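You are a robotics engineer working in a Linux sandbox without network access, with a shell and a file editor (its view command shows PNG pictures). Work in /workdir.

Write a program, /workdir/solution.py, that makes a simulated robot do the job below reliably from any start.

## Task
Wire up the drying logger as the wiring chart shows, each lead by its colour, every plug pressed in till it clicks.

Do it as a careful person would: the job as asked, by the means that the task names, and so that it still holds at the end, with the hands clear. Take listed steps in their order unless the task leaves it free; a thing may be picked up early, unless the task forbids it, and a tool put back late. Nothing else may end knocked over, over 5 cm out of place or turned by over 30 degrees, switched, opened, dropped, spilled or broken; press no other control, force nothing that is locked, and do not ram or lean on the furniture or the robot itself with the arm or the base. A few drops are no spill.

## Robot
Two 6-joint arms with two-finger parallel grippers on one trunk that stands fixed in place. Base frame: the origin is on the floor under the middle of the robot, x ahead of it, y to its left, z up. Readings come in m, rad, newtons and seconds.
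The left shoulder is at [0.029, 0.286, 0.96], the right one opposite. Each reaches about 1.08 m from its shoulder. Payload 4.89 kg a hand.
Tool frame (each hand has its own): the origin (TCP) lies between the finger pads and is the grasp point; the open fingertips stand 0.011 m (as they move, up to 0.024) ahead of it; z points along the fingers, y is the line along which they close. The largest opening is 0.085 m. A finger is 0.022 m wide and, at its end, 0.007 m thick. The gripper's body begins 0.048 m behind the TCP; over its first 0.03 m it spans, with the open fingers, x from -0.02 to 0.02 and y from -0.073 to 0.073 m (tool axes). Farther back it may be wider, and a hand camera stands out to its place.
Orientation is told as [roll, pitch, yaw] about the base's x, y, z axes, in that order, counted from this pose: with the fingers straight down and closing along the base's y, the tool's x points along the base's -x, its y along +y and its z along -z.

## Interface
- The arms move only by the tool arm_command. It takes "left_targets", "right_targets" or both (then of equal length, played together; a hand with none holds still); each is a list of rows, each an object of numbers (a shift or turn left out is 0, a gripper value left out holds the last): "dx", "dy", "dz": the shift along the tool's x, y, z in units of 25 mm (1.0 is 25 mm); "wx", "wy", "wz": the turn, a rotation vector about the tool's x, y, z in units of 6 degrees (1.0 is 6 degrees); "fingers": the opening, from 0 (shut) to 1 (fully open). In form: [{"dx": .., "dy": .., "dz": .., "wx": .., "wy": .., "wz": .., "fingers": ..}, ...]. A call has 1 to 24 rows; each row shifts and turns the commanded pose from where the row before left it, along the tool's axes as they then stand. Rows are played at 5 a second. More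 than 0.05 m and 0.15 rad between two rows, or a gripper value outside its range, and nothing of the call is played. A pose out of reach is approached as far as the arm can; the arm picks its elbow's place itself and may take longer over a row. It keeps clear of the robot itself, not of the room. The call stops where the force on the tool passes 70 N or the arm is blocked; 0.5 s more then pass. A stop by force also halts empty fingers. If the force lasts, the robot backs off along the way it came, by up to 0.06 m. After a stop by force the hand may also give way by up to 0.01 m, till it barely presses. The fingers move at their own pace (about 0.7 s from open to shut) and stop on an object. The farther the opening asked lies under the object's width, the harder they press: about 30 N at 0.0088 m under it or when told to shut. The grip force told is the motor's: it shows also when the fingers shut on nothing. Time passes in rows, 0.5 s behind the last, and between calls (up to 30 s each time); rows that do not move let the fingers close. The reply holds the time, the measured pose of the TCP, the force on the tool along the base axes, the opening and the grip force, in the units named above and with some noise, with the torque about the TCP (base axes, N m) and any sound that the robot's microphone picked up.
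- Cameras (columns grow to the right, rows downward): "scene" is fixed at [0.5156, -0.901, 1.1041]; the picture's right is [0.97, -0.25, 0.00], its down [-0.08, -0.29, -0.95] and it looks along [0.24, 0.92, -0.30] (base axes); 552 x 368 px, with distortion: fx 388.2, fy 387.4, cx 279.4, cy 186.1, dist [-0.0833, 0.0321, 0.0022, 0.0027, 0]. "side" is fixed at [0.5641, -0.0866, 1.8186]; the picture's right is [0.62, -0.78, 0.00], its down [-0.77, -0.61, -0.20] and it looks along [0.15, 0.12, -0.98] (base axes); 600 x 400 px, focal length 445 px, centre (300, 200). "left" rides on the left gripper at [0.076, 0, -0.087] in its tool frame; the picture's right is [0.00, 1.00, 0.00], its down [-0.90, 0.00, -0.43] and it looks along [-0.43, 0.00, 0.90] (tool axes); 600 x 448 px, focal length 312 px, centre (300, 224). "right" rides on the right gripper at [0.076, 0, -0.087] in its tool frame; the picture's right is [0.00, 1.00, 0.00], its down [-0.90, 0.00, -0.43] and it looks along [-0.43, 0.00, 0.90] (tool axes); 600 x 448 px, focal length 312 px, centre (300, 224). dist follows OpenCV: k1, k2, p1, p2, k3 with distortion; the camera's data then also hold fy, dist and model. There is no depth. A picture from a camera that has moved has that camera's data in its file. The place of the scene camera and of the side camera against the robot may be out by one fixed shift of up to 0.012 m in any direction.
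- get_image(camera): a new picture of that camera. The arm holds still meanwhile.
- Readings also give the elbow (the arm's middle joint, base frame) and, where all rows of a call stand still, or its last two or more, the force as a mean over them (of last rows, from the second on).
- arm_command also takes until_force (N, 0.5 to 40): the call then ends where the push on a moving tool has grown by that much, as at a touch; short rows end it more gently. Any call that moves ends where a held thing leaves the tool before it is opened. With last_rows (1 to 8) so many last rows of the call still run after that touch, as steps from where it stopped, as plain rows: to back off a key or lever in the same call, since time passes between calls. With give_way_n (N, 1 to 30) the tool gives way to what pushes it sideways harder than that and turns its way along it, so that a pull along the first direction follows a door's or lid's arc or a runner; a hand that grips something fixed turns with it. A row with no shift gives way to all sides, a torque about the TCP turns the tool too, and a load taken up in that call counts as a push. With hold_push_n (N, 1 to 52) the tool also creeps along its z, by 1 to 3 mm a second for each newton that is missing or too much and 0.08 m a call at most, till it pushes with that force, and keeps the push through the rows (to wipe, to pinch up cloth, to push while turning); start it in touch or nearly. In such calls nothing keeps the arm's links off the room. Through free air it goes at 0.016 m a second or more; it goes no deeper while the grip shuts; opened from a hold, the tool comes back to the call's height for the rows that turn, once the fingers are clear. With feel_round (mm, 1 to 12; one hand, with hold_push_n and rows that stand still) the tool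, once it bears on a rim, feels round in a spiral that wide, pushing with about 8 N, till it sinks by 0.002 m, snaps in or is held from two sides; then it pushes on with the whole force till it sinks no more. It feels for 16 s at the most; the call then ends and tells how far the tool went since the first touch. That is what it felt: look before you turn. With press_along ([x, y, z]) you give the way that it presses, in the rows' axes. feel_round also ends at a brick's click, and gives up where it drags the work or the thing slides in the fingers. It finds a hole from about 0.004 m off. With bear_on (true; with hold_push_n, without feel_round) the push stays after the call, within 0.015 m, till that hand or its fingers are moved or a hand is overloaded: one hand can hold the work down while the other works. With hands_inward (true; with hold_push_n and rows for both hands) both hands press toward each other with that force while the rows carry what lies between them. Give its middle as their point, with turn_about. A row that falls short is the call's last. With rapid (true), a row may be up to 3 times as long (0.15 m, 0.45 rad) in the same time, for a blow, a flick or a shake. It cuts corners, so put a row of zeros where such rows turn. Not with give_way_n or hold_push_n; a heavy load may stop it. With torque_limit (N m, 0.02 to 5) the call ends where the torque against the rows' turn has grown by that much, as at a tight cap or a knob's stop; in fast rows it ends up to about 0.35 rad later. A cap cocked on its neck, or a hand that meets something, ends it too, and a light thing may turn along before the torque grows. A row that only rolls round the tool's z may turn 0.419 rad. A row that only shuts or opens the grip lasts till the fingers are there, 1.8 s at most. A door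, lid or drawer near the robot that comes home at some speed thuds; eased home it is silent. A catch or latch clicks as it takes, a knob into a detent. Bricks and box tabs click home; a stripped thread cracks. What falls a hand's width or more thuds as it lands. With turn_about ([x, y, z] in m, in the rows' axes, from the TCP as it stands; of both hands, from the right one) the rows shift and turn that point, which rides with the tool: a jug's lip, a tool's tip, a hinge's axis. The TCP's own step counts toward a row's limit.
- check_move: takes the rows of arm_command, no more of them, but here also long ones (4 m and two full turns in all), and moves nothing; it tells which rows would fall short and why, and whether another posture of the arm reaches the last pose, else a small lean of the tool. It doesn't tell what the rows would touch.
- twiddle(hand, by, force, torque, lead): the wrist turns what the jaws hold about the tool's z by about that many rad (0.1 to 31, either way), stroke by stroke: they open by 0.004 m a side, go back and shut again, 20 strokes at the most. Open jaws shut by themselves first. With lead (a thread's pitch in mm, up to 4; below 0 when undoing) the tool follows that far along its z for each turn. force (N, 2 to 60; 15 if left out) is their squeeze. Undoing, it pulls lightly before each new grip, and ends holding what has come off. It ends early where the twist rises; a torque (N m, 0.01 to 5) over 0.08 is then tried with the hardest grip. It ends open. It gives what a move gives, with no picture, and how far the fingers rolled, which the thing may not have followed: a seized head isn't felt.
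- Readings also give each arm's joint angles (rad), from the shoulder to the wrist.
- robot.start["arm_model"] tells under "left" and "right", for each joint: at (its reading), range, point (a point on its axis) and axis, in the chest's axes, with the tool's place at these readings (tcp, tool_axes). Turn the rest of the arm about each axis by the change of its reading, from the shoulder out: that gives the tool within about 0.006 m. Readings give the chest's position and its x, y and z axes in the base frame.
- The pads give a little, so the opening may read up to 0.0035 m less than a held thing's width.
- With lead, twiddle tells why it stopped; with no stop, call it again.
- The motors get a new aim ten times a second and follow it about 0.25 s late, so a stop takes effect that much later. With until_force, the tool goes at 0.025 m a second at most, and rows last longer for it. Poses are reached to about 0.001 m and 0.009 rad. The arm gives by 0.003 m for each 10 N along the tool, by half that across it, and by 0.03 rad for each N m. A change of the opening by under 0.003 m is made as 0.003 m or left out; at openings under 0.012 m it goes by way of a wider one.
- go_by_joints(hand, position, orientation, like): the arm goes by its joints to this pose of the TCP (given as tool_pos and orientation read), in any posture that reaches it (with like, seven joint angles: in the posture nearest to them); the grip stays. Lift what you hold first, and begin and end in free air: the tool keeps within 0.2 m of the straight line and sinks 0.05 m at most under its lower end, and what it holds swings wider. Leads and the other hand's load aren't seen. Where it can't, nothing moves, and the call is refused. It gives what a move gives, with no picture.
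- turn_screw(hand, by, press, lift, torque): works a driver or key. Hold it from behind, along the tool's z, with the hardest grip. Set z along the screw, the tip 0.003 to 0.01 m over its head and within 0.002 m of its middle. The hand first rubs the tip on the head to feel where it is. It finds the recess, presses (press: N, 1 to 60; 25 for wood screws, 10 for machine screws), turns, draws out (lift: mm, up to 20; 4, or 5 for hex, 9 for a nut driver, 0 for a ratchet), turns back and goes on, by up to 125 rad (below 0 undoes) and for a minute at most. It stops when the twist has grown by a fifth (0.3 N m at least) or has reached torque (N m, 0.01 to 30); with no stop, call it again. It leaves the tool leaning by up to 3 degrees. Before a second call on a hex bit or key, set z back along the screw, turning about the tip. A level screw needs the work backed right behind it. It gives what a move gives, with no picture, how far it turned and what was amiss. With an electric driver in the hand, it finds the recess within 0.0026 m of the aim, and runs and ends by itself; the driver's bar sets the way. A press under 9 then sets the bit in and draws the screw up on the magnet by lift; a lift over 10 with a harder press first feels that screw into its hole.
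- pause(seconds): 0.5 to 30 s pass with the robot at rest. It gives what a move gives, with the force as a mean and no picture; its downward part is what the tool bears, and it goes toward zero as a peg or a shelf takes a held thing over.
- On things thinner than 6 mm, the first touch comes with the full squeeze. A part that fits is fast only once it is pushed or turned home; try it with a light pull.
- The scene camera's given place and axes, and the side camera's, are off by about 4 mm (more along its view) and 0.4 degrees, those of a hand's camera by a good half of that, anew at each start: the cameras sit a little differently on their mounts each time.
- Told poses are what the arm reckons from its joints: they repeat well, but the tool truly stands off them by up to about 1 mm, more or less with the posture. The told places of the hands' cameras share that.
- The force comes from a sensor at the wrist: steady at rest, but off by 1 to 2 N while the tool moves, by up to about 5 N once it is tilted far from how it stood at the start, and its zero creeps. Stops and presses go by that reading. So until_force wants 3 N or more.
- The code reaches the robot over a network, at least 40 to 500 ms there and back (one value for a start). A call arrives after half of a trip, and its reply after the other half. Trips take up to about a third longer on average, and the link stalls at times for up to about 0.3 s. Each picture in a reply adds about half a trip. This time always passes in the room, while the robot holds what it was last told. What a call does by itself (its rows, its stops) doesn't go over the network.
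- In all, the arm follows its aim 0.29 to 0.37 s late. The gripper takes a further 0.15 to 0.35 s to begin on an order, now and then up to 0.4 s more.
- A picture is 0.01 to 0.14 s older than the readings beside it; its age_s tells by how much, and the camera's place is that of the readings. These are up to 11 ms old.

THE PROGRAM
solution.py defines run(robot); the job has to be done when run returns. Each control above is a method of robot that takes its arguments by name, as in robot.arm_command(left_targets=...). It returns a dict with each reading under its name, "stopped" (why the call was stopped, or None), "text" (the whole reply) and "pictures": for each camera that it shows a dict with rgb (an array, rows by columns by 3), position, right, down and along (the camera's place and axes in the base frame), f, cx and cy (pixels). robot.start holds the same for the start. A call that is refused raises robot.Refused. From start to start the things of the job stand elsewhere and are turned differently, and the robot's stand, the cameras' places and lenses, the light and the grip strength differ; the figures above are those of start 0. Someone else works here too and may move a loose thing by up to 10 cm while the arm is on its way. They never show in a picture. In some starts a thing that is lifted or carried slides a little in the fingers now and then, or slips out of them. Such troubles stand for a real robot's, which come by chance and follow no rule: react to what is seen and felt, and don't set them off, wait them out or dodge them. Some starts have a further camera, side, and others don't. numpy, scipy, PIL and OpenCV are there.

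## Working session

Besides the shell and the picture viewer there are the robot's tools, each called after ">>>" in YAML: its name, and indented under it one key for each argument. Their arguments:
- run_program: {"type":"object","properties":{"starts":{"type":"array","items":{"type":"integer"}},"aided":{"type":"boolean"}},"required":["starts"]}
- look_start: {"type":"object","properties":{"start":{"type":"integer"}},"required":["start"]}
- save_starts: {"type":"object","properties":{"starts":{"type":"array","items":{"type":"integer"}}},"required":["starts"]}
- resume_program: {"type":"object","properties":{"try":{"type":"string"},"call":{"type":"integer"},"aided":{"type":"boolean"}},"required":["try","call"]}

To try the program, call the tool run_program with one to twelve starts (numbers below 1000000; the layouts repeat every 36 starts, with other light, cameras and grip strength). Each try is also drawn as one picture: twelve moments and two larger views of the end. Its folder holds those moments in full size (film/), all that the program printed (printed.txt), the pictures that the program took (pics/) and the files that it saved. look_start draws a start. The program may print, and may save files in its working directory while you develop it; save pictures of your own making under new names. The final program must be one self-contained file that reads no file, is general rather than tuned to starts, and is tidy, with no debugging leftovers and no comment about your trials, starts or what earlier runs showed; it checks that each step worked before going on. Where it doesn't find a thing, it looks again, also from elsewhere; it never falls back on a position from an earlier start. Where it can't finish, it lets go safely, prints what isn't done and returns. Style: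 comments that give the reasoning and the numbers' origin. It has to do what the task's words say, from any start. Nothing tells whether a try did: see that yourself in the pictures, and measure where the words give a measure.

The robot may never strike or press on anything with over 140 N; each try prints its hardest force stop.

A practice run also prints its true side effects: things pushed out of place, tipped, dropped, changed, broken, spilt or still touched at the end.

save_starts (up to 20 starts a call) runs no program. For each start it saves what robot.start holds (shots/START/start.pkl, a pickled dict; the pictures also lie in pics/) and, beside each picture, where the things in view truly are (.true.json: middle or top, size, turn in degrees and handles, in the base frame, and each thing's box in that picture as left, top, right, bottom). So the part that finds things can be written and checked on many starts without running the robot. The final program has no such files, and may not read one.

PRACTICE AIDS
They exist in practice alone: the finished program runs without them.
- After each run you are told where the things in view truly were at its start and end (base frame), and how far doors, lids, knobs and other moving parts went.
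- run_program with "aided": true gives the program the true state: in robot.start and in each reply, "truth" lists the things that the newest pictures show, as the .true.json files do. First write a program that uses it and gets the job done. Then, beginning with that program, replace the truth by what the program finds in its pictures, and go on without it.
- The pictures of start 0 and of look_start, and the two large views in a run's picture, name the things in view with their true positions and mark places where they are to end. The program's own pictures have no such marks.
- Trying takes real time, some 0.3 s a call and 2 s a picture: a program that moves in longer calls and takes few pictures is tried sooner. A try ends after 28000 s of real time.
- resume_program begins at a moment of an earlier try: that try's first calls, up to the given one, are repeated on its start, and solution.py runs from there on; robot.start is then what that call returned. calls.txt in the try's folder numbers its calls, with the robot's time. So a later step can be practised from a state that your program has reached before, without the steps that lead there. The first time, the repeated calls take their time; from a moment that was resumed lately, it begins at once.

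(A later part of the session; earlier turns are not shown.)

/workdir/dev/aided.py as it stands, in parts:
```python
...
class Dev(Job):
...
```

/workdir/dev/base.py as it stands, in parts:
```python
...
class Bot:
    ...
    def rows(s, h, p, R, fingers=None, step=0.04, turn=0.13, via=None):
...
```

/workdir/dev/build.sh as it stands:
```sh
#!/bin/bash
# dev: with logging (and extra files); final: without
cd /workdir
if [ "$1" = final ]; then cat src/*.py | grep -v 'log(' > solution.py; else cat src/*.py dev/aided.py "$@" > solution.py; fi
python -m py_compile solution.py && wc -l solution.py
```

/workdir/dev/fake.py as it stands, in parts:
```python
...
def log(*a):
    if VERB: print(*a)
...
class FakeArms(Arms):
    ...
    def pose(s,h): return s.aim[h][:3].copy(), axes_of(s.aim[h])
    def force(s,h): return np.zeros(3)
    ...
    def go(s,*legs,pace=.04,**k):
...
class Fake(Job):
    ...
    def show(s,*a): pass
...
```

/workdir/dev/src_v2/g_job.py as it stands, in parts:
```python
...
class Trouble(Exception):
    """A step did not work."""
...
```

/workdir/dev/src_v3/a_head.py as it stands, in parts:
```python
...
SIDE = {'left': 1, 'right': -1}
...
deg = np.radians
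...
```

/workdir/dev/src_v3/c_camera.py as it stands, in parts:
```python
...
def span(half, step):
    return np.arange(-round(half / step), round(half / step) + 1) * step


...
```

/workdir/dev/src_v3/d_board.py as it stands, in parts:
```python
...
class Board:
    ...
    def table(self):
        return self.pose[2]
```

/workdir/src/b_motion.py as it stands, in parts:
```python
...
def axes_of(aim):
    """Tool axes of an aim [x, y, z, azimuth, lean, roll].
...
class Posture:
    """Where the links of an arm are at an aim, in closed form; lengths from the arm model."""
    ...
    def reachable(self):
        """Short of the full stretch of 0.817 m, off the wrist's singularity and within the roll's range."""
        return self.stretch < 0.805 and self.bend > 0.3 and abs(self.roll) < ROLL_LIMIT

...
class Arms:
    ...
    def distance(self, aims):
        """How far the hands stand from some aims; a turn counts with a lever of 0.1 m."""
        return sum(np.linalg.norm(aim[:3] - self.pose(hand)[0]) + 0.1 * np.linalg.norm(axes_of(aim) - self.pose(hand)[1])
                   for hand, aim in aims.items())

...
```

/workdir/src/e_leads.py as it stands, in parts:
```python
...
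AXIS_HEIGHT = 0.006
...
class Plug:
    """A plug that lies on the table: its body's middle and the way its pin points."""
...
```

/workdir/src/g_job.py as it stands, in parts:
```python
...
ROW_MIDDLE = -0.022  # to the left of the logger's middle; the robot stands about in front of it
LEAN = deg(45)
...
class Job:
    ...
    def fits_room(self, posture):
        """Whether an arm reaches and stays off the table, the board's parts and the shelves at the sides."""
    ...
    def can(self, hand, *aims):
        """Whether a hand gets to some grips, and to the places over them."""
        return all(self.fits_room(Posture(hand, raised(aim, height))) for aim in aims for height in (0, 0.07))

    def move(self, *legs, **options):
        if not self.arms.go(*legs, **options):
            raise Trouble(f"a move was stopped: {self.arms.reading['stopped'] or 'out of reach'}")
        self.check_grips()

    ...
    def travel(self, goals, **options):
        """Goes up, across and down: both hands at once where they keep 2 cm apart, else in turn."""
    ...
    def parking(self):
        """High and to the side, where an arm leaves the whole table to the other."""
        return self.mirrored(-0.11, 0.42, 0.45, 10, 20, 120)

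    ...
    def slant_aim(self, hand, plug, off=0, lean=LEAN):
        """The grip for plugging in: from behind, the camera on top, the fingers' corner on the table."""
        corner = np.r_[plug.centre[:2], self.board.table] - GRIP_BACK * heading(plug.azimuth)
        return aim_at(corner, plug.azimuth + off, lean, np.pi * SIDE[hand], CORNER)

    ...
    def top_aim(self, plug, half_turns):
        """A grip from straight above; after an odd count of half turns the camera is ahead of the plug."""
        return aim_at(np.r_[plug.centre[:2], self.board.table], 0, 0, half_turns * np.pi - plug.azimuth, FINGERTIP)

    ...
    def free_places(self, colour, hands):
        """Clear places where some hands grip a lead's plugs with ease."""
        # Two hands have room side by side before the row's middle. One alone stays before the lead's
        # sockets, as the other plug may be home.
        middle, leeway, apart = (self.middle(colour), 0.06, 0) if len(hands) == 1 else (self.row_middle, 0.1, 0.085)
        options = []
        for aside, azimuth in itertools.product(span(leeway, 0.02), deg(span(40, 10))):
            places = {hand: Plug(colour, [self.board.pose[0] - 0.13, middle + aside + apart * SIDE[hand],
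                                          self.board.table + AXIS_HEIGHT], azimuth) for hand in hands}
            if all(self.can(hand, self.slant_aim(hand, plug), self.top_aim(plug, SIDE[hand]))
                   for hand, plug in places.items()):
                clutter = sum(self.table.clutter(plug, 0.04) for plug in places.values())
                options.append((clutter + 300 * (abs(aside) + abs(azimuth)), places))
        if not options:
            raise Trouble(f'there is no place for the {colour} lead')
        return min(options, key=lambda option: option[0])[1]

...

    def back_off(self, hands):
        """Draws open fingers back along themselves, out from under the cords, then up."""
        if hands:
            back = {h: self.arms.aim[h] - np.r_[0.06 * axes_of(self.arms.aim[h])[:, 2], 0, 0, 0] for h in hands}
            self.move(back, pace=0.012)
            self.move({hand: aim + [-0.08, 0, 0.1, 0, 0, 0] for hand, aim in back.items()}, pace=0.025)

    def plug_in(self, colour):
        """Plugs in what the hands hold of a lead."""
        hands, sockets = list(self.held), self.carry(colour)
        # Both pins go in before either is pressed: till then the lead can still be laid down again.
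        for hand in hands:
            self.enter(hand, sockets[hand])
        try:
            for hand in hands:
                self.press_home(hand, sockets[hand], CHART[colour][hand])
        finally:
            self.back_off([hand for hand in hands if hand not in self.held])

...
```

View /workdir/runs/022_start125/s363_trouble.png

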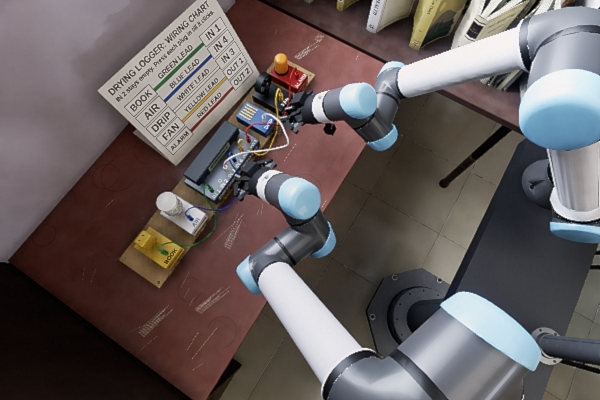

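```bash
cd /workdir && python - <<'E'
import re
s=open('src/g_job.py').read()
old=s[s.index("        # Two hands have room side by side before the row's middle."):s.index("        if not options:\n            raise Trouble(f'there is no place")]
new='''        # Two hands have room side by side before the row's middle. One alone stays before the lead's
        # sockets, as the other plug may be home.
        middle, apart = (self.middle(colour), 0) if len(hands) == 1 else (self.row_middle, 0.085)
        options = []
        for ahead, aside, azimuth in itertools.product((-0.13, -0.17), span(0.14, 0.02), deg(span(40, 10))):
            places = {hand: Plug(colour, [self.board.pose[0] + ahead, middle + aside + apart * SIDE[hand],
                                          self.board.table + AXIS_HEIGHT], azimuth) for hand in hands}
            if all(self.can(hand, self.slant_aim(hand, plug), self.top_aim(plug, SIDE[hand]))
                   for hand, plug in places.items()):
                clutter = sum(self.table.clutter(plug, 0.04) for plug in places.values())
                options.append((clutter / 300 + 10 * (abs(aside) - ahead) + abs(azimuth), places))
'''
s=s.replace(old,new)
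old=s[s.index("    def back_off(self, hands):"):s.index("    def plug_in(self, colour):")]
new='''    def back_off(self, hands):
        """Draws open fingers back along themselves, out from under the cords, then up."""
        back = {h: self.arms.aim[h] - np.r_[0.06 * axes_of(self.arms.aim[h])[:, 2], 0, 0, 0] for h in hands}
        clear = {hand: aim + [-0.08, 0, 0.1, 0, 0, 0] for hand, aim in back.items()}
        if not hands or self.arms.go(back, clear, pace=0.012, until_force=10):
            return
        # A cord has caught on a hand. Given slack, it slides off fingers that point steeply down.
        log('CAUGHT', self.arms.force('left'), self.arms.force('right'), self.arms.reading['stopped'])
        for aims in (back, clear):
            for aim in aims.values():
                aim[4] = deg(10)
        self.move(back, clear, pace=0.012, until_force=15)

'''
s=s.replace(old,new)
open('src/g_job.py','w').write(s)
E
cat > dev/x_hook.py <<'E'

def run(robot):
    j = Dev(robot)
    j.board.pose = np.array([0.885, 0.02, 0.74, 0])
    j.arms.aim = {h: np.r_[j.arms.pose(h)[0], deg(-10) * s, LEAN, 0] for h, s in SIDE.items()}
    print(j.arms.distance(j.arms.aim))
    play = j.arms.play
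    def spy(rows, **o):
        r = play(rows, **o); print(len(next(iter(rows.values()))), r, j.arms.reading['clock'], j.arms.pose('right')[0], j.arms.force('left'), j.arms.force('right'), j.arms.reading['stopped']); j.show('step'); return r
    j.arms.play = spy
    try: j.back_off(list(SIDE))
    except Trouble as t: print(t)
    j.travel(j.parking())
E
python dev/t_askew.py 2>&1 | grep -v '^[0-9]* [a-z]* [a-z]* {' | tail -30; dev/build.sh dev/x_hook.py
```

```text
   shift r(0.741,-0.218)@-102
   shift r(0.672,-0.297)@-111
   shift r(0.724,-0.374)@-80
   shift r(0.718,-0.289)@10
   shift r(0.717,-0.271)@63
  none y(0.815,-0.127)@166
   shift y(0.757,-0.241)@120
   shift y(0.764,-0.321)@156
   shift y(0.689,-0.307)@27
(np.float64(0.049), 'travel<make_way<take_from_above', 15, 'blue', 'right')
('travel<make_way<take_from_above', 'left', 'reach') 10
('travel<make_way<take_from_above', 'right', 'reach') 10
('take_from_above<wire_askew<wire_askew', 'right', 'reach') 1
('take_from_above<wire_askew<wire_askew', 'left', 'reach') 2
('set_down<wire_askew<wire_askew', 'left', 'room') 26
('wire_askew<wire_askew<<module>', 'left', 'room') 26
('seize<wire_askew<wire_askew', 'left', 'room') 26
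('travel<make_way<take_from_above', 'left', 'room') 35
('take_from_above<wire_askew<wire_askew', 'left', 'room') 26
('set_down<wire_askew<wire_askew<<module>', 'left', 'room') 26
('take_from_above<wire_askew<wire_askew<<module>', 'left', 'room') 26
('seize<wire_askew<wire_askew<<module>', 'left', 'room') 26
('carry<plug_in<wire_askew', 'left', 'room') 26
('set_down<lay_down<<module>', 'left', 'room') 5
('travel<lay_down<<module>', 'left', 'room') 5
('travel<overview<<module>', 'left', 'room') 14
('take_from_above<shift<shift', 'left', 'room') 9
('take_from_above<shift<shift<<module>', 'left', 'room') 9
('set_down<shift<shift<<module>', 'left', 'room') 9
('set_down<shift<shift', 'left', 'room') 9
1339 solution.py
```

>>> resume_program:
  try: "022_start125"
  call: 360

```text
start 125: the program ran to its end; ended at 812 s after 6 calls; force stops 0; side effects: none; picture: runs/025_start125/film.png
truly, at the start (base frame, m): green lead middle [0.689, 0.09, 0.743]; green plug middle [0.795, 0.142, 0.746], turned -78.0 degrees; green plug middle [0.806, 0.088, 0.746], turned -80.0 degrees; blue lead middle [0.669, 0.369, 0.743]; blue plug middle [0.786, 0.385, 0.746], turned -96.0 degrees; blue plug middle [0.78, 0.329, 0.746], turned -96.0 degrees; white lead middle [0.656, -0.017, 0.745]; white plug middle [0.758, 0.029, 0.746], turned -83.0 degrees; white plug middle [0.779, -0.023, 0.746], turned -77.0 degrees; yellow lead middle [0.659, -0.265, 0.743]; yellow plug middle [0.777, -0.256, 0.746], turned -99.0 degrees; yellow plug middle [0.768, -0.311, 0.746], turned -99.0 degrees; red lead middle [0.639, -0.11, 0.743]; red plug middle [0.755, -0.091, 0.746], turned -92.0 degrees; red plug middle [0.752, -0.146, 0.746], turned -95.0 degrees
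truly, at the end (base frame, m): green lead middle [0.858, 0.221, 0.797]; green plug middle [0.885, 0.33, 0.797], turned 80.0 degrees; green plug middle [0.885, 0.115, 0.801], turned 105.0 degrees; blue lead middle [0.86, 0.101, 0.794]; blue plug middle [0.885, 0.215, 0.797], turned 83.0 degrees; blue plug middle [0.885, 0.001, 0.801], turned 107.0 degrees; white lead middle [0.83, -0.083, 0.844]; white plug middle [0.885, 0.039, 0.801], turned 93.0 degrees; white plug middle [0.885, -0.16, 0.797], turned -71.0 degrees; yellow lead middle [0.862, -0.135, 0.793]; yellow plug middle [0.885, -0.037, 0.801], turned 81.0 degrees; yellow plug middle [0.885, -0.255, 0.797], turned 100.0 degrees; red lead middle [0.865, -0.21, 0.817]; red plug middle [0.885, -0.075, 0.801], turned 78.0 degrees; red plug middle [0.885, -0.35, 0.797], turned 102.0 degrees
0.00887409359240722
16 False 797.9 [ 0.8103 -0.1705  0.8592] [-1.4 -1.5 -0.4] [ 3.7 -1.3 -3.8] stopped in row 9 (right hand): the force on the tool changed by as much as was asked; the commanded pose now lies on the row's line, as far along as the tool got
16 True 805.8 [ 0.742  -0.173   0.9563] [-0.2 -0.4 -0.3] [-0.9 -1.3 -0.1] None
22 True 811.6 [ 0.7767 -0.4225  1.1899] [-1.2 -0.7  0. ] [-1.3 -0.9 -0.7] None
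```

```bash
cd /workdir && cat > /tmp/q.py <<'E'
import sys; sys.argv=['x']; exec(open('/workdir/dev/fake.py').read().split("if __name__")[0])
for n in (1,0,15):
  j=Fake(n,0)
  for h,a in j.parking().items():
    P=Posture(h,a); x,y,z=(P.centres[1:]-j.board.pose[:3]).T; r=P.radii[1:]
    print(n,h,j.fits_room(P),P.reachable(),round(P.stretch,3),round(P.bend,2),round(P.roll,2),np.max(np.where(x+r>-.42,np.abs(y-ROW_MIDDLE)+r,0)))
E
python /tmp/q.py; python dev/t_askew.py | grep -c shift;  python dev/t_askew.py | grep -c none; python dev/fake.py 0; python dev/fake.py 1
```

```text
1 left True True 0.675 1.0 -2.11 0.5574722481780882
1 right True True 0.675 1.0 -2.11 0.5563681086938689
0 left True True 0.677 1.0 -2.03 0.5709902148447926
0 right True True 0.675 1.0 -2.19 0.5462399565209382
15 left False True 0.683 1.0 -1.96 0.5838103944525304
15 right True True 0.679 1.0 -2.26 0.5367425189030781
45
1
29 wired 10 shifts 1 lay 0 gap (np.float64(0.009), 'seize<pick<take_second')
[   0.722 1517.278]
('travel<make_way<take_first', 'left', 'reach') 3
('take_from_above<shift<shift<do', 'left', 'room') 1
('set_down<shift<shift<do', 'left', 'room') 1
('travel<do<<module>', 'left', 'room') 1
('travel<make_way<take_first', 'left', 'room') 1
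('travel<make_way<take_from_above', 'left', 'room') 1
('take_from_above<shift<shift', 'left', 'room') 1
('seize<pick<take_first<wire', 'left', 'room') 1
('seize<pick<take_first', 'left', 'room') 1
('pick<take_first<wire', 'left', 'room') 1
('make_room<take_second<wire', 'left', 'room') 1
('travel<overview<do', 'left', 'room') 1
('set_down<shift<shift', 'left', 'room') 1
('pick<take_first<wire<do', 'left', 'room') 1
Trying again: no loose plug was found that a hand can take.
Trying again: no loose plug was found that a hand can take.
Trying again: no loose plug was found that a hand can take.
0 wired 7 shifts 1 lay 1 gap (np.float64(0.016), 'seize<pick<take_second<wire')
29 wired 10 shifts 1 lay 0 gap (np.float64(0.009), 'seize<pick<take_second')
[   0.667 1494.583]
('travel<make_way<take_from_above', 'left', 'reach') 1
('travel<make_way<take_first', 'left', 'reach') 2
('travel<overview<do', 'left', 'room') 1
('pick<take_first<wire', 'left', 'room') 1
('take_from_above<shift<shift', 'left', 'room') 1
('set_down<shift<shift<do', 'left', 'room') 1
('travel<make_way<take_first', 'left', 'room') 1
('travel<make_way<take_from_above', 'left', 'room') 1
('take_from_above<shift<shift<do', 'left', 'room') 1
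('travel<do<<module>', 'left', 'room') 1
('seize<pick<take_first', 'left', 'room') 1
('pick<take_first<wire<do', 'left', 'room') 1
('set_down<shift<shift', 'left', 'room') 1
('make_room<take_second<wire', 'left', 'room') 1
('seize<pick<take_first<wire', 'left', 'room') 1
```

```bash
cd /workdir && python dev/fake.py 1 0 -v | grep -v 'push\|bear\|ring\|grip\|SHOULDER\|^pick\|make room' | cut -c1-330 | head -40
```

```text
--- step at call 0, clock 0
plugs {'blue': [b(0.763,0.422)@-5, b(0.758,0.366)@-5], 'green': [g(0.775,0.173)@-3, g(0.771,0.116)@-5], 'white': [w(0.784,-0.038)@-30, w(0.756,-0.086)@-30], 'red': [r(0.730,-0.195)@19, r(0.748,-0.248)@19], 'yellow': [y(0.715,-0.453)@28, y(0.740,-0.503)@28]} covered [] faults {'blue': {'r': 1.0, 'l': 0.0}, 'green': {'r': 0.0, 'l'
--- step at call 0, clock 0
plugs {'blue': [b(0.763,0.422)@-5, b(0.758,0.366)@-5], 'green': [g(0.775,0.173)@-3, g(0.771,0.116)@-5], 'red': [r(0.730,-0.195)@19, r(0.748,-0.248)@19], 'yellow': [y(0.715,-0.453)@28, y(0.740,-0.503)@28]} covered [] faults {'blue': {'r': 1.0, 'l': 0.0}, 'green': {'r': 0.0, 'l': 0.0}, 'red': {'l': 0.0, 'r': 0.0}, 'yellow': {'l': 
--- step at call 0, clock 0
plugs {'blue': [b(0.763,0.422)@-5, b(0.758,0.366)@-5], 'red': [r(0.730,-0.195)@19, r(0.748,-0.248)@19], 'yellow': [y(0.715,-0.453)@28, y(0.740,-0.503)@28]} covered [] faults {'blue': {'r': 1.0, 'l': 0.0}, 'red': {'l': 0.0, 'r': 0.0}, 'yellow': {'l': 1.0, 'r': 0.0}}
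--- step at call 0, clock 0
plugs {'blue': [b(0.763,0.422)@-5, b(0.758,0.366)@-5], 'yellow': [y(0.715,-0.453)@28, y(0.740,-0.503)@28]} covered [] faults {'blue': {'r': 1.0, 'l': 0.0}, 'yellow': {'l': 1.0, 'r': 0.0}}
shift right y(0.715,-0.453)@28 -> y(0.755,-0.156)@0
--- step at call 0, clock 0
plugs {'blue': [b(0.763,0.422)@-5, b(0.758,0.366)@-5], 'yellow': [y(0.755,-0.156)@64, y(0.740,-0.503)@28]} covered [] faults {'blue': {'r': 1.0, 'l': 0.0}, 'yellow': {'l': 1.1, 'r': 0.0}}
askew left y(0.755,-0.156)@64 y(0.755,-0.156)@0 115.58619480847817
--- step at call 0, clock 0
plugs {'blue': [b(0.763,0.422)@-5, b(0.758,0.366)@-5], 'yellow': [y(0.740,-0.503)@28]} covered [] faults {'blue': {'r': 1.0, 'l': 0.0}, 'yellow': {'r': 1.0}}
Trying again: no loose plug was found that a hand can take.
TROUBLE None no loose plug was found that a hand can take
--- step at call 0, clock 0
plugs {'blue': [b(0.763,0.422)@-5, b(0.758,0.366)@-5], 'yellow': [y(0.740,-0.503)@28]} covered [] faults {'blue': {'r': 1.0, 'l': 0.0}, 'yellow': {'r': 1.0}}
Trying again: no loose plug was found that a hand can take.
TROUBLE None no loose plug was found that a hand can take
--- step at call 0, clock 0
plugs {'blue': [b(0.763,0.422)@-5, b(0.758,0.366)@-5], 'yellow': [y(0.740,-0.503)@28]} covered [] faults {'blue': {'r': 1.0, 'l': 0.0}, 'yellow': {'r': 1.0}}
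Trying again: no loose plug was found that a hand can take.
TROUBLE None no loose plug was found that a hand can take
0 wired 7 shifts 1 lay 1 gap (np.float64(0.016), 'seize<pick<take_second<wire')
[   1. 1237.]
('travel<make_way<take_from_above', 'left', 'reach') 1
```

```bash
cd /workdir && dev/build.sh
```

```text
1326 solution.py
```

>>> run_program:
  starts: [149,156,159,160,161,162,163,175,176,177,178,179]

```text
start 149: the program ran to its end; ended at 638 s after 318 calls; force stops 0; side effects: none; picture: runs/026_start149/film.png
truly, at the start (base frame, m): green lead middle [0.687, 0.076, 0.743]; green plug middle [0.796, 0.128, 0.746], turned -75.0 degrees; green plug middle [0.804, 0.073, 0.746], turned -84.0 degrees; blue lead middle [0.594, 0.298, 0.74]; blue plug middle [0.706, 0.336, 0.746], turned -85.0 degrees; blue plug middle [0.711, 0.282, 0.746], turned -85.0 degrees; white lead middle [0.661, 0.041, 0.743]; white plug middle [0.781, 0.023, 0.747], turned -108.0 degrees; white plug middle [0.755, -0.022, 0.746], turned -110.0 degrees; yellow lead middle [0.691, -0.382, 0.743]; yellow plug middle [0.774, -0.298, 0.746], turned -59.0 degrees; yellow plug middle [0.803, -0.345, 0.746], turned -59.0 degrees; red lead middle [0.644, -0.084, 0.743]; red plug middle [0.762, -0.092, 0.746], turned -107.0 degrees; red plug middle [0.745, -0.145, 0.746], turned -107.0 degrees
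truly, at the end (base frame, m): green lead middle [0.859, 0.221, 0.797]; green plug middle [0.885, 0.33, 0.797], turned 82.0 degrees; green plug middle [0.885, 0.115, 0.801], turned 105.0 degrees; blue lead middle [0.859, 0.101, 0.794]; blue plug middle [0.885, 0.215, 0.797], turned 80.0 degrees; blue plug middle [0.885, 0.001, 0.801], turned 107.0 degrees; white lead middle [0.854, -0.06, 0.797]; white plug middle [0.885, 0.039, 0.801], turned 81.0 degrees; white plug middle [0.885, -0.16, 0.797], turned 107.0 degrees; yellow lead middle [0.86, -0.146, 0.797]; yellow plug middle [0.885, -0.037, 0.801], turned 80.0 degrees; yellow plug middle [0.885, -0.255, 0.797], turned 103.0 degrees; red lead middle [0.868, -0.212, 0.807]; red plug middle [0.885, -0.075, 0.801], turned 80.0 degrees; red plug middle [0.885, -0.35, 0.797], turned 101.0 degrees
All ten plugs clicked home.

start 156: the program ran to its end; ended at 977 s after 546 calls; force stops 0; side effects: none; picture: runs/026_start156/film.png
truly, at the start (base frame, m): green lead middle [0.707, 0.22, 0.743]; green plug middle [0.825, 0.209, 0.746], turned -109.0 degrees; green plug middle [0.806, 0.156, 0.746], turned -109.0 degrees; blue lead middle [0.65, 0.35, 0.743]; blue plug middle [0.767, 0.359, 0.746], turned -100.0 degrees; blue plug middle [0.758, 0.304, 0.746], turned -100.0 degrees; white lead middle [0.714, 0.026, 0.744]; white plug middle [0.804, 0.1, 0.746], turned -63.0 degrees; white plug middle [0.83, 0.051, 0.746], turned -65.0 degrees; yellow lead middle [0.625, -0.248, 0.742]; yellow plug middle [0.743, -0.262, 0.746], turned -111.0 degrees; yellow plug middle [0.723, -0.314, 0.746], turned -111.0 degrees; red lead middle [0.664, -0.088, 0.744]; red plug middle [0.776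, -0.092, 0.746], turned -107.0 degrees; red plug middle [0.77, -0.146, 0.746], turned -104.0 degrees
truly, at the end (base frame, m): green lead middle [0.861, 0.222, 0.796]; green plug middle [0.885, 0.33, 0.797], turned 84.0 degrees; green plug middle [0.885, 0.115, 0.801], turned 105.0 degrees; blue lead middle [0.857, 0.107, 0.799]; blue plug middle [0.885, 0.215, 0.797], turned 83.0 degrees; blue plug middle [0.885, 0.001, 0.801], turned 103.0 degrees; white lead middle [0.821, -0.198, 0.767]; white plug middle [0.755, -0.09, 0.747], turned 30.0 degrees; white plug middle [0.799, -0.1, 0.748], turned 34.0 degrees; yellow lead middle [0.864, -0.131, 0.798]; yellow plug middle [0.885, -0.037, 0.801], turned 81.0 degrees; yellow plug middle [0.885, -0.255, 0.797], turned 99.0 degrees; red lead middle [0.858, -0.204, 0.83]; red plug middle [0.885, -0.35, 0.797], turned -113.0 degrees; red plug middle [0.885, -0.075, 0.801], turned 90.0 degrees
Trying again: a move was stopped: out of reach.
Trying again: a move was stopped: out of reach.
Trying again: a move was stopped: out of reach.
Trying again: a move was stopped: out of reach.
Trying again: a move was stopped: out of reach.
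Trying again: a move was stopped: out of reach.
Trying again: a move was stopped: out of reach.
Trying again: a move was stopped: out of reach.
Trying again: a move was stopped: out of reach.
Trying again: a move was stopped: out of reach.
Trying again: a move was stopped: out of reach.
Trying again: a move was stopped: out of reach.
Trying again: a move was stopped: out of reach.
Trying again: a move was stopped: out of reach.
Trying again: a move was stopped: out of reach.
Trying again: a move was stopped: out of reach.
Trying again: a move was stopped: out of reach.
Trying again: a move was stopped: out of reach.
Trying again: a move was stopped: out of reach.
Trying again: a move was stopped: out of reach.
Trying again: a move was stopped: out of reach.
Trying again: a move was stopped: out of reach.
Trying again: a move was stopped: out of reach.
Trying again: a move was stopped: out of reach.
Trying again: a move was stopped: out of reach.
Trying again: a move was stopped: out of reach.
Trying again: a move was stopped: out of reach.
Trying again: a move was stopped: out of reach.
Trying again: a move was stopped: out of reach.
Trying again: a move was stopped: out of reach.
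Trying again: a move was stopped: out of reach.
Trying again: a move was stopped: out of reach.
Trying again: a move was stopped: out of reach.
Trying again: a move was stopped: out of reach.
Trying again: a move was stopped: out of reach.
Not done: the white lead's plug in IN 3; the white lead's plug in DRIP.

start 159: the program ran to its end; ended at 666 s after 292 calls; force stops 0; side effects: none; picture: runs/026_start159/film.png
truly, at the start (base frame, m): green lead middle [0.687, 0.129, 0.743]; green plug middle [0.803, 0.108, 0.746], turned -114.0 degrees; green plug middle [0.78, 0.057, 0.746], turned -114.0 degrees; blue lead middle [0.672, 0.288, 0.743]; blue plug middle [0.784, 0.25, 0.746], turned -123.0 degrees; blue plug middle [0.754, 0.203, 0.746], turned -123.0 degrees; white lead middle [0.7, -0.037, 0.743]; white plug middle [0.812, -0.002, 0.746], turned -87.0 degrees; white plug middle [0.816, -0.058, 0.746], turned -87.0 degrees; yellow lead middle [0.653, -0.465, 0.743]; yellow plug middle [0.749, -0.396, 0.746], turned -68.0 degrees; yellow plug middle [0.77, -0.448, 0.746], turned -68.0 degrees; red lead middle [0.645, -0.315, 0.743]; red plug middle [0.74, -0.245, 0.746], turned -67.0 degrees; red plug middle [0.762, -0.296, 0.746], turned -67.0 degrees
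truly, at the end (base frame, m): green lead middle [0.861, 0.122, 0.796]; green plug middle [0.885, 0.23, 0.797], turned 82.0 degrees; green plug middle [0.885, 0.015, 0.801], turned 104.0 degrees; blue lead middle [0.858, 0.009, 0.798]; blue plug middle [0.885, 0.115, 0.797], turned 84.0 degrees; blue plug middle [0.885, -0.099, 0.801], turned 104.0 degrees; white lead middle [0.857, -0.152, 0.792]; white plug middle [0.885, -0.061, 0.801], turned 82.0 degrees; white plug middle [0.885, -0.26, 0.797], turned 105.0 degrees; yellow lead middle [0.858, -0.246, 0.799]; yellow plug middle [0.885, -0.137, 0.801], turned 78.0 degrees; yellow plug middle [0.885, -0.355, 0.797], turned 100.0 degrees; red lead middle [0.867, -0.312, 0.81]; red plug middle [0.885, -0.175, 0.801], turned 80.0 degrees; red plug middle [0.885, -0.45, 0.797], turned 100.0 degrees
All ten plugs clicked home.

start 160: the program ran to its end; ended at 756 s after 364 calls; force stops 0; side effects: none; picture: runs/026_start160/film.png
truly, at the start (base frame, m): green lead middle [0.652, 0.135, 0.745]; green plug middle [0.771, 0.166, 0.746], turned -85.0 degrees; green plug middle [0.763, 0.103, 0.747], turned -98.0 degrees; blue lead middle [0.627, 0.231, 0.743]; blue plug middle [0.713, 0.311, 0.746], turned -60.0 degrees; blue plug middle [0.74, 0.262, 0.746], turned -61.0 degrees; white lead middle [0.683, 0.061, 0.743]; white plug middle [0.799, 0.041, 0.746], turned -113.0 degrees; white plug middle [0.777, -0.01, 0.746], turned -113.0 degrees; yellow lead middle [0.702, -0.282, 0.743]; yellow plug middle [0.817, -0.255, 0.746], turned -91.0 degrees; yellow plug middle [0.816, -0.311, 0.746], turned -91.0 degrees; red lead middle [0.634, -0.119, 0.743]; red plug middle [0.752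, -0.113, 0.746], turned -101.0 degrees; red plug middle [0.742, -0.168, 0.746], turned -101.0 degrees
truly, at the end (base frame, m): green lead middle [0.861, 0.223, 0.796]; green plug middle [0.885, 0.33, 0.797], turned 79.0 degrees; green plug middle [0.885, 0.115, 0.801], turned 104.0 degrees; blue lead middle [0.856, 0.107, 0.798]; blue plug middle [0.884, 0.215, 0.797], turned 80.0 degrees; blue plug middle [0.885, 0.001, 0.801], turned 103.0 degrees; white lead middle [0.857, -0.051, 0.793]; white plug middle [0.885, 0.039, 0.801], turned 82.0 degrees; white plug middle [0.885, -0.16, 0.797], turned 106.0 degrees; yellow lead middle [0.866, -0.136, 0.799]; yellow plug middle [0.885, -0.037, 0.801], turned 82.0 degrees; yellow plug middle [0.885, -0.255, 0.797], turned 99.0 degrees; red lead middle [0.869, -0.21, 0.809]; red plug middle [0.885, -0.075, 0.801], turned 80.0 degrees; red plug middle [0.885, -0.35, 0.797], turned 99.0 degrees
All ten plugs clicked home.

start 161: the program ran to its end; ended at 1729 s after 834 calls; force stops 0; side effects: none; picture: runs/026_start161/film.png
truly, at the start (base frame, m): green lead middle [0.689, 0.09, 0.743]; green plug middle [0.795, 0.142, 0.746], turned -78.0 degrees; green plug middle [0.806, 0.088, 0.746], turned -80.0 degrees; blue lead middle [0.669, 0.369, 0.743]; blue plug middle [0.786, 0.385, 0.746], turned -96.0 degrees; blue plug middle [0.78, 0.329, 0.746], turned -96.0 degrees; white lead middle [0.656, -0.017, 0.745]; white plug middle [0.758, 0.029, 0.746], turned -83.0 degrees; white plug middle [0.779, -0.023, 0.746], turned -77.0 degrees; yellow lead middle [0.659, -0.265, 0.743]; yellow plug middle [0.777, -0.256, 0.746], turned -99.0 degrees; yellow plug middle [0.768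, -0.311, 0.746], turned -99.0 degrees; red lead middle [0.639, -0.11, 0.743]; red plug middle [0.755, -0.091, 0.746], turned -92.0 degrees; red plug middle [0.752, -0.146, 0.746], turned -95.0 degrees
truly, at the end (base frame, m): green lead middle [0.889, 0.225, 0.859]; green plug middle [0.885, 0.115, 0.801], turned 88.0 degrees; green plug middle [0.885, 0.33, 0.797], turned 77.0 degrees; blue lead middle [0.862, 0.098, 0.794]; blue plug middle [0.885, 0.215, 0.797], turned 82.0 degrees; blue plug middle [0.885, 0.001, 0.801], turned 104.0 degrees; white lead middle [0.876, -0.128, 0.802]; white plug middle [0.885, -0.16, 0.8], turned -96.0 degrees; white plug middle [0.799, -0.057, 0.75], turned 72.0 degrees; yellow lead middle [0.861, -0.134, 0.793]; yellow plug middle [0.885, -0.037, 0.801], turned 81.0 degrees; yellow plug middle [0.885, -0.255, 0.797], turned 102.0 degrees; red lead middle [0.88, -0.207, 0.832]; red plug middle [0.885, -0.35, 0.797], turned 88.0 degrees; red plug middle [0.885, -0.075, 0.801], turned 79.0 degrees
Trying again: a move was stopped: stopped in row 5 (left hand): the held thing left the tool; the commanded pose is now the measured one.
Trying again: a plug did not find its hole.
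Trying again: a green plug is not where it was.
Trying again: a plug did not find its hole.
Trying again: a move was stopped: out of reach.
Trying again: a move was stopped: out of reach.
Trying again: a move was stopped: out of reach.
Trying again: a move was stopped: out of reach.
Trying again: a move was stopped: out of reach.
Trying again: a move was stopped: out of reach.
Trying again: a move was stopped: out of reach.
Trying again: a move was stopped: out of reach.
Trying again: a move was stopped: out of reach.
Trying again: a move was stopped: out of reach.
Trying again: a move was stopped: out of reach.
Trying again: a move was stopped: out of reach.
Trying again: a move was stopped: out of reach.
Trying again: a move was stopped: out of reach.
Trying again: a move was stopped: out of reach.
Trying again: a move was stopped: out of reach.
Trying again: a move was stopped: out of reach.
Trying again: a move was stopped: out of reach.
Trying again: a move was stopped: out of reach.
Not done: the white lead's plug in IN 3.

start 162: the program ran to its end; ended at 898 s after 394 calls; force stops 0; side effects: none; picture: runs/026_start162/film.png
truly, at the start (base frame, m): green lead middle [0.657, 0.211, 0.743]; green plug middle [0.774, 0.198, 0.746], turned -111.0 degrees; green plug middle [0.755, 0.145, 0.746], turned -110.0 degrees; blue lead middle [0.64, 0.319, 0.744]; blue plug middle [0.764, 0.329, 0.746], turned -97.0 degrees; blue plug middle [0.742, 0.265, 0.747], turned -102.0 degrees; white lead middle [0.662, -0.06, 0.743]; white plug middle [0.75, 0.025, 0.746], turned -60.0 degrees; white plug middle [0.769, -0.028, 0.746], turned -56.0 degrees; yellow lead middle [0.624, -0.289, 0.742]; yellow plug middle [0.742, -0.29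, 0.746], turned -104.0 degrees; yellow plug middle [0.728, -0.344, 0.746], turned -104.0 degrees; red lead middle [0.707, -0.167, 0.744]; red plug middle [0.794, -0.089, 0.746], turned -64.0 degrees; red plug middle [0.822, -0.138, 0.746], turned -64.0 degrees
truly, at the end (base frame, m): green lead middle [0.86, 0.221, 0.796]; green plug middle [0.885, 0.33, 0.797], turned 83.0 degrees; green plug middle [0.885, 0.115, 0.801], turned 104.0 degrees; blue lead middle [0.86, 0.1, 0.794]; blue plug middle [0.885, 0.215, 0.797], turned 85.0 degrees; blue plug middle [0.885, 0.001, 0.801], turned 106.0 degrees; white lead middle [0.855, -0.061, 0.797]; white plug middle [0.885, 0.039, 0.801], turned 79.0 degrees; white plug middle [0.885, -0.16, 0.797], turned 100.0 degrees; yellow lead middle [0.862, -0.14, 0.792]; yellow plug middle [0.885, -0.037, 0.801], turned 81.0 degrees; yellow plug middle [0.885, -0.255, 0.797], turned 98.0 degrees; red lead middle [0.869, -0.213, 0.807]; red plug middle [0.885, -0.075, 0.801], turned 80.0 degrees; red plug middle [0.885, -0.35, 0.797], turned 102.0 degrees
Trying again: a red plug is not where it was.
All ten plugs clicked home.

start 163: the program ran to its end; ended at 670 s after 325 calls; force stops 0; side effects: none; picture: runs/026_start163/film.png
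truly, at the start (base frame, m): green lead middle [0.697, 0.145, 0.744]; green plug middle [0.813, 0.162, 0.746], turned -94.0 degrees; green plug middle [0.809, 0.107, 0.747], turned -94.0 degrees; blue lead middle [0.629, 0.345, 0.742]; blue plug middle [0.747, 0.339, 0.746], turned -107.0 degrees; blue plug middle [0.73, 0.286, 0.746], turned -107.0 degrees; white lead middle [0.711, 0.098, 0.743]; white plug middle [0.821, 0.051, 0.746], turned -127.0 degrees; white plug middle [0.783, 0.008, 0.746], turned -124.0 degrees; yellow lead middle [0.683, -0.267, 0.744]; yellow plug middle [0.796, -0.304, 0.746], turned -120.0 degrees; yellow plug middle [0.767, -0.35, 0.746], turned -121.0 degrees; red lead middle [0.646, -0.158, 0.743]; red plug middle [0.735, -0.079, 0.746], turned -61.0 degrees; red plug middle [0.759, -0.13, 0.746], turned -61.0 degrees
truly, at the end (base frame, m): green lead middle [0.862, 0.222, 0.796]; green plug middle [0.885, 0.33, 0.797], turned 82.0 degrees; green plug middle [0.885, 0.115, 0.801], turned 101.0 degrees; blue lead middle [0.86, 0.103, 0.795]; blue plug middle [0.885, 0.215, 0.797], turned 81.0 degrees; blue plug middle [0.885, 0.001, 0.801], turned 104.0 degrees; white lead middle [0.855, -0.06, 0.796]; white plug middle [0.885, 0.039, 0.801], turned 81.0 degrees; white plug middle [0.885, -0.16, 0.797], turned 105.0 degrees; yellow lead middle [0.864, -0.135, 0.795]; yellow plug middle [0.885, -0.037, 0.801], turned 86.0 degrees; yellow plug middle [0.885, -0.255, 0.797], turned 101.0 degrees; red lead middle [0.868, -0.213, 0.808]; red plug middle [0.885, -0.075, 0.801], turned 80.0 degrees; red plug middle [0.885, -0.35, 0.797], turned 98.0 degrees
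All ten plugs clicked home.

start 175: the program ran to its end; ended at 645 s after 308 calls; force stops 0; side effects: none; picture: runs/026_start175/film.png
truly, at the start (base frame, m): green lead middle [0.685, 0.238, 0.743]; green plug middle [0.802, 0.224, 0.746], turned -110.0 degrees; green plug middle [0.782, 0.172, 0.746], turned -111.0 degrees; blue lead middle [0.618, 0.367, 0.742]; blue plug middle [0.734, 0.348, 0.746], turned -113.0 degrees; blue plug middle [0.713, 0.3, 0.746], turned -113.0 degrees; white lead middle [0.689, 0.003, 0.743]; white plug middle [0.806, 0.011, 0.746], turned -100.0 degrees; white plug middle [0.797, -0.044, 0.746], turned -100.0 degrees; yellow lead middle [0.576, -0.289, 0.737]; yellow plug middle [0.693, -0.278, 0.746], turned -98.0 degrees; yellow plug middle [0.685, -0.332, 0.746], turned -98.0 degrees; red lead middle [0.718, -0.184, 0.743]; red plug middle [0.803, -0.102, 0.746], turned -60.0 degrees; red plug middle [0.831, -0.151, 0.746], turned -60.0 degrees
truly, at the end (base frame, m): green lead middle [0.863, 0.222, 0.796]; green plug middle [0.885, 0.33, 0.797], turned 83.0 degrees; green plug middle [0.885, 0.115, 0.801], turned 102.0 degrees; blue lead middle [0.858, 0.108, 0.798]; blue plug middle [0.885, 0.215, 0.797], turned 84.0 degrees; blue plug middle [0.885, 0.001, 0.801], turned 104.0 degrees; white lead middle [0.86, -0.058, 0.794]; white plug middle [0.885, 0.039, 0.801], turned 81.0 degrees; white plug middle [0.885, -0.16, 0.797], turned 101.0 degrees; yellow lead middle [0.851, -0.146, 0.802]; yellow plug middle [0.885, -0.037, 0.801], turned 67.0 degrees; yellow plug middle [0.885, -0.255, 0.797], turned 102.0 degrees; red lead middle [0.868, -0.212, 0.807]; red plug middle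 [0.885, -0.075, 0.801], turned 80.0 degrees; red plug middle [0.885, -0.35, 0.797], turned 102.0 degrees
All ten plugs clicked home.

start 176: the program ran to its end; ended at 749 s after 353 calls; force stops 0; side effects: none; picture: runs/026_start176/film.png
truly, at the start (base frame, m): green lead middle [0.679, 0.098, 0.743]; green plug middle [0.758, 0.186, 0.746], turned -55.0 degrees; green plug middle [0.789, 0.14, 0.746], turned -55.0 degrees; blue lead middle [0.62, 0.26, 0.742]; blue plug middle [0.724, 0.316, 0.746], turned -76.0 degrees; blue plug middle [0.737, 0.262, 0.746], turned -76.0 degrees; white lead middle [0.712, -0.025, 0.743]; white plug middle [0.809, 0.042, 0.746], turned -69.0 degrees; white plug middle [0.829, -0.01, 0.746], turned -69.0 degrees; yellow lead middle [0.695, -0.269, 0.743]; yellow plug middle [0.813, -0.274, 0.746], turned -106.0 degrees; yellow plug middle [0.797, -0.328, 0.746], turned -106.0 degrees; red lead middle [0.671, -0.234, 0.743]; red plug middle [0.749, -0.145, 0.746], turned -55.0 degrees; red plug middle [0.781, -0.191, 0.746], turned -55.0 degrees
truly, at the end (base frame, m): green lead middle [0.866, 0.219, 0.797]; green plug middle [0.885, 0.33, 0.797], turned 82.0 degrees; green plug middle [0.885, 0.115, 0.801], turned 103.0 degrees; blue lead middle [0.866, 0.109, 0.797]; blue plug middle [0.885, 0.215, 0.797], turned 83.0 degrees; blue plug middle [0.885, 0.001, 0.801], turned 104.0 degrees; white lead middle [0.859, -0.05, 0.792]; white plug middle [0.885, 0.039, 0.801], turned 80.0 degrees; white plug middle [0.885, -0.16, 0.797], turned 102.0 degrees; yellow lead middle [0.859, -0.134, 0.793]; yellow plug middle [0.885, -0.037, 0.801], turned 81.0 degrees; yellow plug middle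 [0.885, -0.255, 0.797], turned 107.0 degrees; red lead middle [0.866, -0.21, 0.81]; red plug middle [0.885, -0.075, 0.801], turned 79.0 degrees; red plug middle [0.885, -0.35, 0.797], turned 99.0 degrees
All ten plugs clicked home.

start 177: the program ran to its end; ended at 668 s after 299 calls; force stops 0; side effects: none; picture: runs/026_start177/film.png
truly, at the start (base frame, m): green lead middle [0.699, 0.146, 0.744]; green plug middle [0.822, 0.177, 0.746], turned -87.0 degrees; green plug middle [0.806, 0.117, 0.746], turned -89.0 degrees; blue lead middle [0.685, 0.36, 0.743]; blue plug middle [0.803, 0.366, 0.746], turned -101.0 degrees; blue plug middle [0.792, 0.312, 0.746], turned -101.0 degrees; white lead middle [0.674, 0.04, 0.743]; white plug middle [0.79, 0.032, 0.746], turned -107.0 degrees; white plug middle [0.775, -0.022, 0.746], turned -108.0 degrees; yellow lead middle [0.647, -0.351, 0.744]; yellow plug middle [0.753, -0.299, 0.747], turned -76.0 degrees; yellow plug middle [0.765, -0.354, 0.746], turned -79.0 degrees; red lead middle [0.669, -0.256, 0.743]; red plug middle [0.742, -0.163, 0.746], turned -51.0 degrees; red plug middle [0.776, -0.207, 0.746], turned -53.0 degrees
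truly, at the end (base frame, m): green lead middle [0.86, 0.221, 0.796]; green plug middle [0.885, 0.33, 0.797], turned 83.0 degrees; green plug middle [0.885, 0.115, 0.801], turned 106.0 degrees; blue lead middle [0.857, 0.108, 0.799]; blue plug middle [0.885, 0.215, 0.797], turned 84.0 degrees; blue plug middle [0.885, 0.001, 0.801], turned 102.0 degrees; white lead middle [0.86, -0.049, 0.793]; white plug middle [0.885, 0.039, 0.801], turned 83.0 degrees; white plug middle [0.885, -0.16, 0.797], turned 104.0 degrees; yellow lead middle [0.859, -0.135, 0.793]; yellow plug middle [0.885, -0.037, 0.801], turned 76.0 degrees; yellow plug middle [0.885, -0.255, 0.797], turned 105.0 degrees; red lead middle [0.864, -0.212, 0.811]; red plug middle [0.885, -0.075, 0.801], turned 83.0 degrees; red plug middle [0.885, -0.35, 0.797], turned 101.0 degrees
All ten plugs clicked home.

start 178: the program ran to its end; ended at 550 s after 287 calls; force stops 0; side effects: none; picture: runs/026_start178/film.png
truly, at the start (base frame, m): green lead middle [0.642, 0.134, 0.743]; green plug middle [0.74, 0.199, 0.746], turned -70.0 degrees; green plug middle [0.759, 0.147, 0.746], turned -70.0 degrees; blue lead middle [0.604, 0.273, 0.741]; blue plug middle [0.719, 0.296, 0.746], turned -92.0 degrees; blue plug middle [0.717, 0.241, 0.746], turned -92.0 degrees; white lead middle [0.68, -0.059, 0.743]; white plug middle [0.773, 0.013, 0.746], turned -66.0 degrees; white plug middle [0.796, -0.038, 0.746], turned -66.0 degrees; yellow lead middle [0.699, -0.285, 0.743]; yellow plug middle [0.8, -0.224, 0.746], turned -73.0 degrees; yellow plug middle [0.816, -0.277, 0.746], turned -73.0 degrees; red lead middle [0.659, -0.114, 0.744]; red plug middle [0.773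, -0.094, 0.747], turned -95.0 degrees; red plug middle [0.775, -0.151, 0.746], turned -92.0 degrees
truly, at the end (base frame, m): green lead middle [0.86, 0.222, 0.797]; green plug middle [0.885, 0.33, 0.797], turned 82.0 degrees; green plug middle [0.885, 0.115, 0.801], turned 104.0 degrees; blue lead middle [0.854, 0.108, 0.8]; blue plug middle [0.885, 0.215, 0.797], turned 76.0 degrees; blue plug middle [0.885, 0.001, 0.801], turned 105.0 degrees; white lead middle [0.858, -0.053, 0.794]; white plug middle [0.885, 0.039, 0.801], turned 80.0 degrees; white plug middle [0.885, -0.16, 0.797], turned 100.0 degrees; yellow lead middle [0.862, -0.136, 0.792]; yellow plug middle [0.885, -0.037, 0.801], turned 81.0 degrees; yellow plug middle [0.885, -0.255, 0.797], turned 104.0 degrees; red lead middle [0.868, -0.212, 0.808]; red plug middle [0.885, -0.075, 0.801], turned 82.0 degrees; red plug middle [0.885, -0.35, 0.797], turned 101.0 degrees
All ten plugs clicked home.

start 179: the program ran to its end; ended at 689 s after 343 calls; force stops 0; side effects: none; picture: runs/026_start179/film.png
truly, at the start (base frame, m): green lead middle [0.703, 0.14, 0.743]; green plug middle [0.801, 0.204, 0.747], turned -73.0 degrees; green plug middle [0.823, 0.15, 0.746], turned -72.0 degrees; blue lead middle [0.704, 0.21, 0.744]; blue plug middle [0.78, 0.299, 0.746], turned -53.0 degrees; blue plug middle [0.814, 0.255, 0.746], turned -55.0 degrees; white lead middle [0.689, 0.011, 0.743]; white plug middle [0.803, 0.041, 0.746], turned -89.0 degrees; white plug middle [0.804, -0.015, 0.746], turned -89.0 degrees; yellow lead middle [0.679, -0.353, 0.743]; yellow plug middle [0.793, -0.324, 0.746], turned -90.0 degrees; yellow plug middle [0.793, -0.38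, 0.746], turned -90.0 degrees; red lead middle [0.658, -0.203, 0.743]; red plug middle [0.74, -0.118, 0.746], turned -57.0 degrees; red plug middle [0.77, -0.165, 0.746], turned -57.0 degrees
truly, at the end (base frame, m): green lead middle [0.861, 0.222, 0.796]; green plug middle [0.885, 0.33, 0.797], turned 83.0 degrees; green plug middle [0.885, 0.115, 0.801], turned 105.0 degrees; blue lead middle [0.867, 0.11, 0.797]; blue plug middle [0.885, 0.215, 0.797], turned 85.0 degrees; blue plug middle [0.885, 0.001, 0.801], turned 101.0 degrees; white lead middle [0.86, -0.057, 0.793]; white plug middle [0.885, 0.039, 0.801], turned 83.0 degrees; white plug middle [0.885, -0.16, 0.797], turned 105.0 degrees; yellow lead middle [0.86, -0.143, 0.798]; yellow plug middle [0.885, -0.037, 0.801], turned 83.0 degrees; yellow plug middle [0.885, -0.255, 0.797], turned 102.0 degrees; red lead middle [0.868, -0.213, 0.81]; red plug middle [0.885, -0.075, 0.801], turned 83.0 degrees; red plug middle [0.885, -0.35, 0.797], turned 98.0 degrees
All ten plugs clicked home.
```

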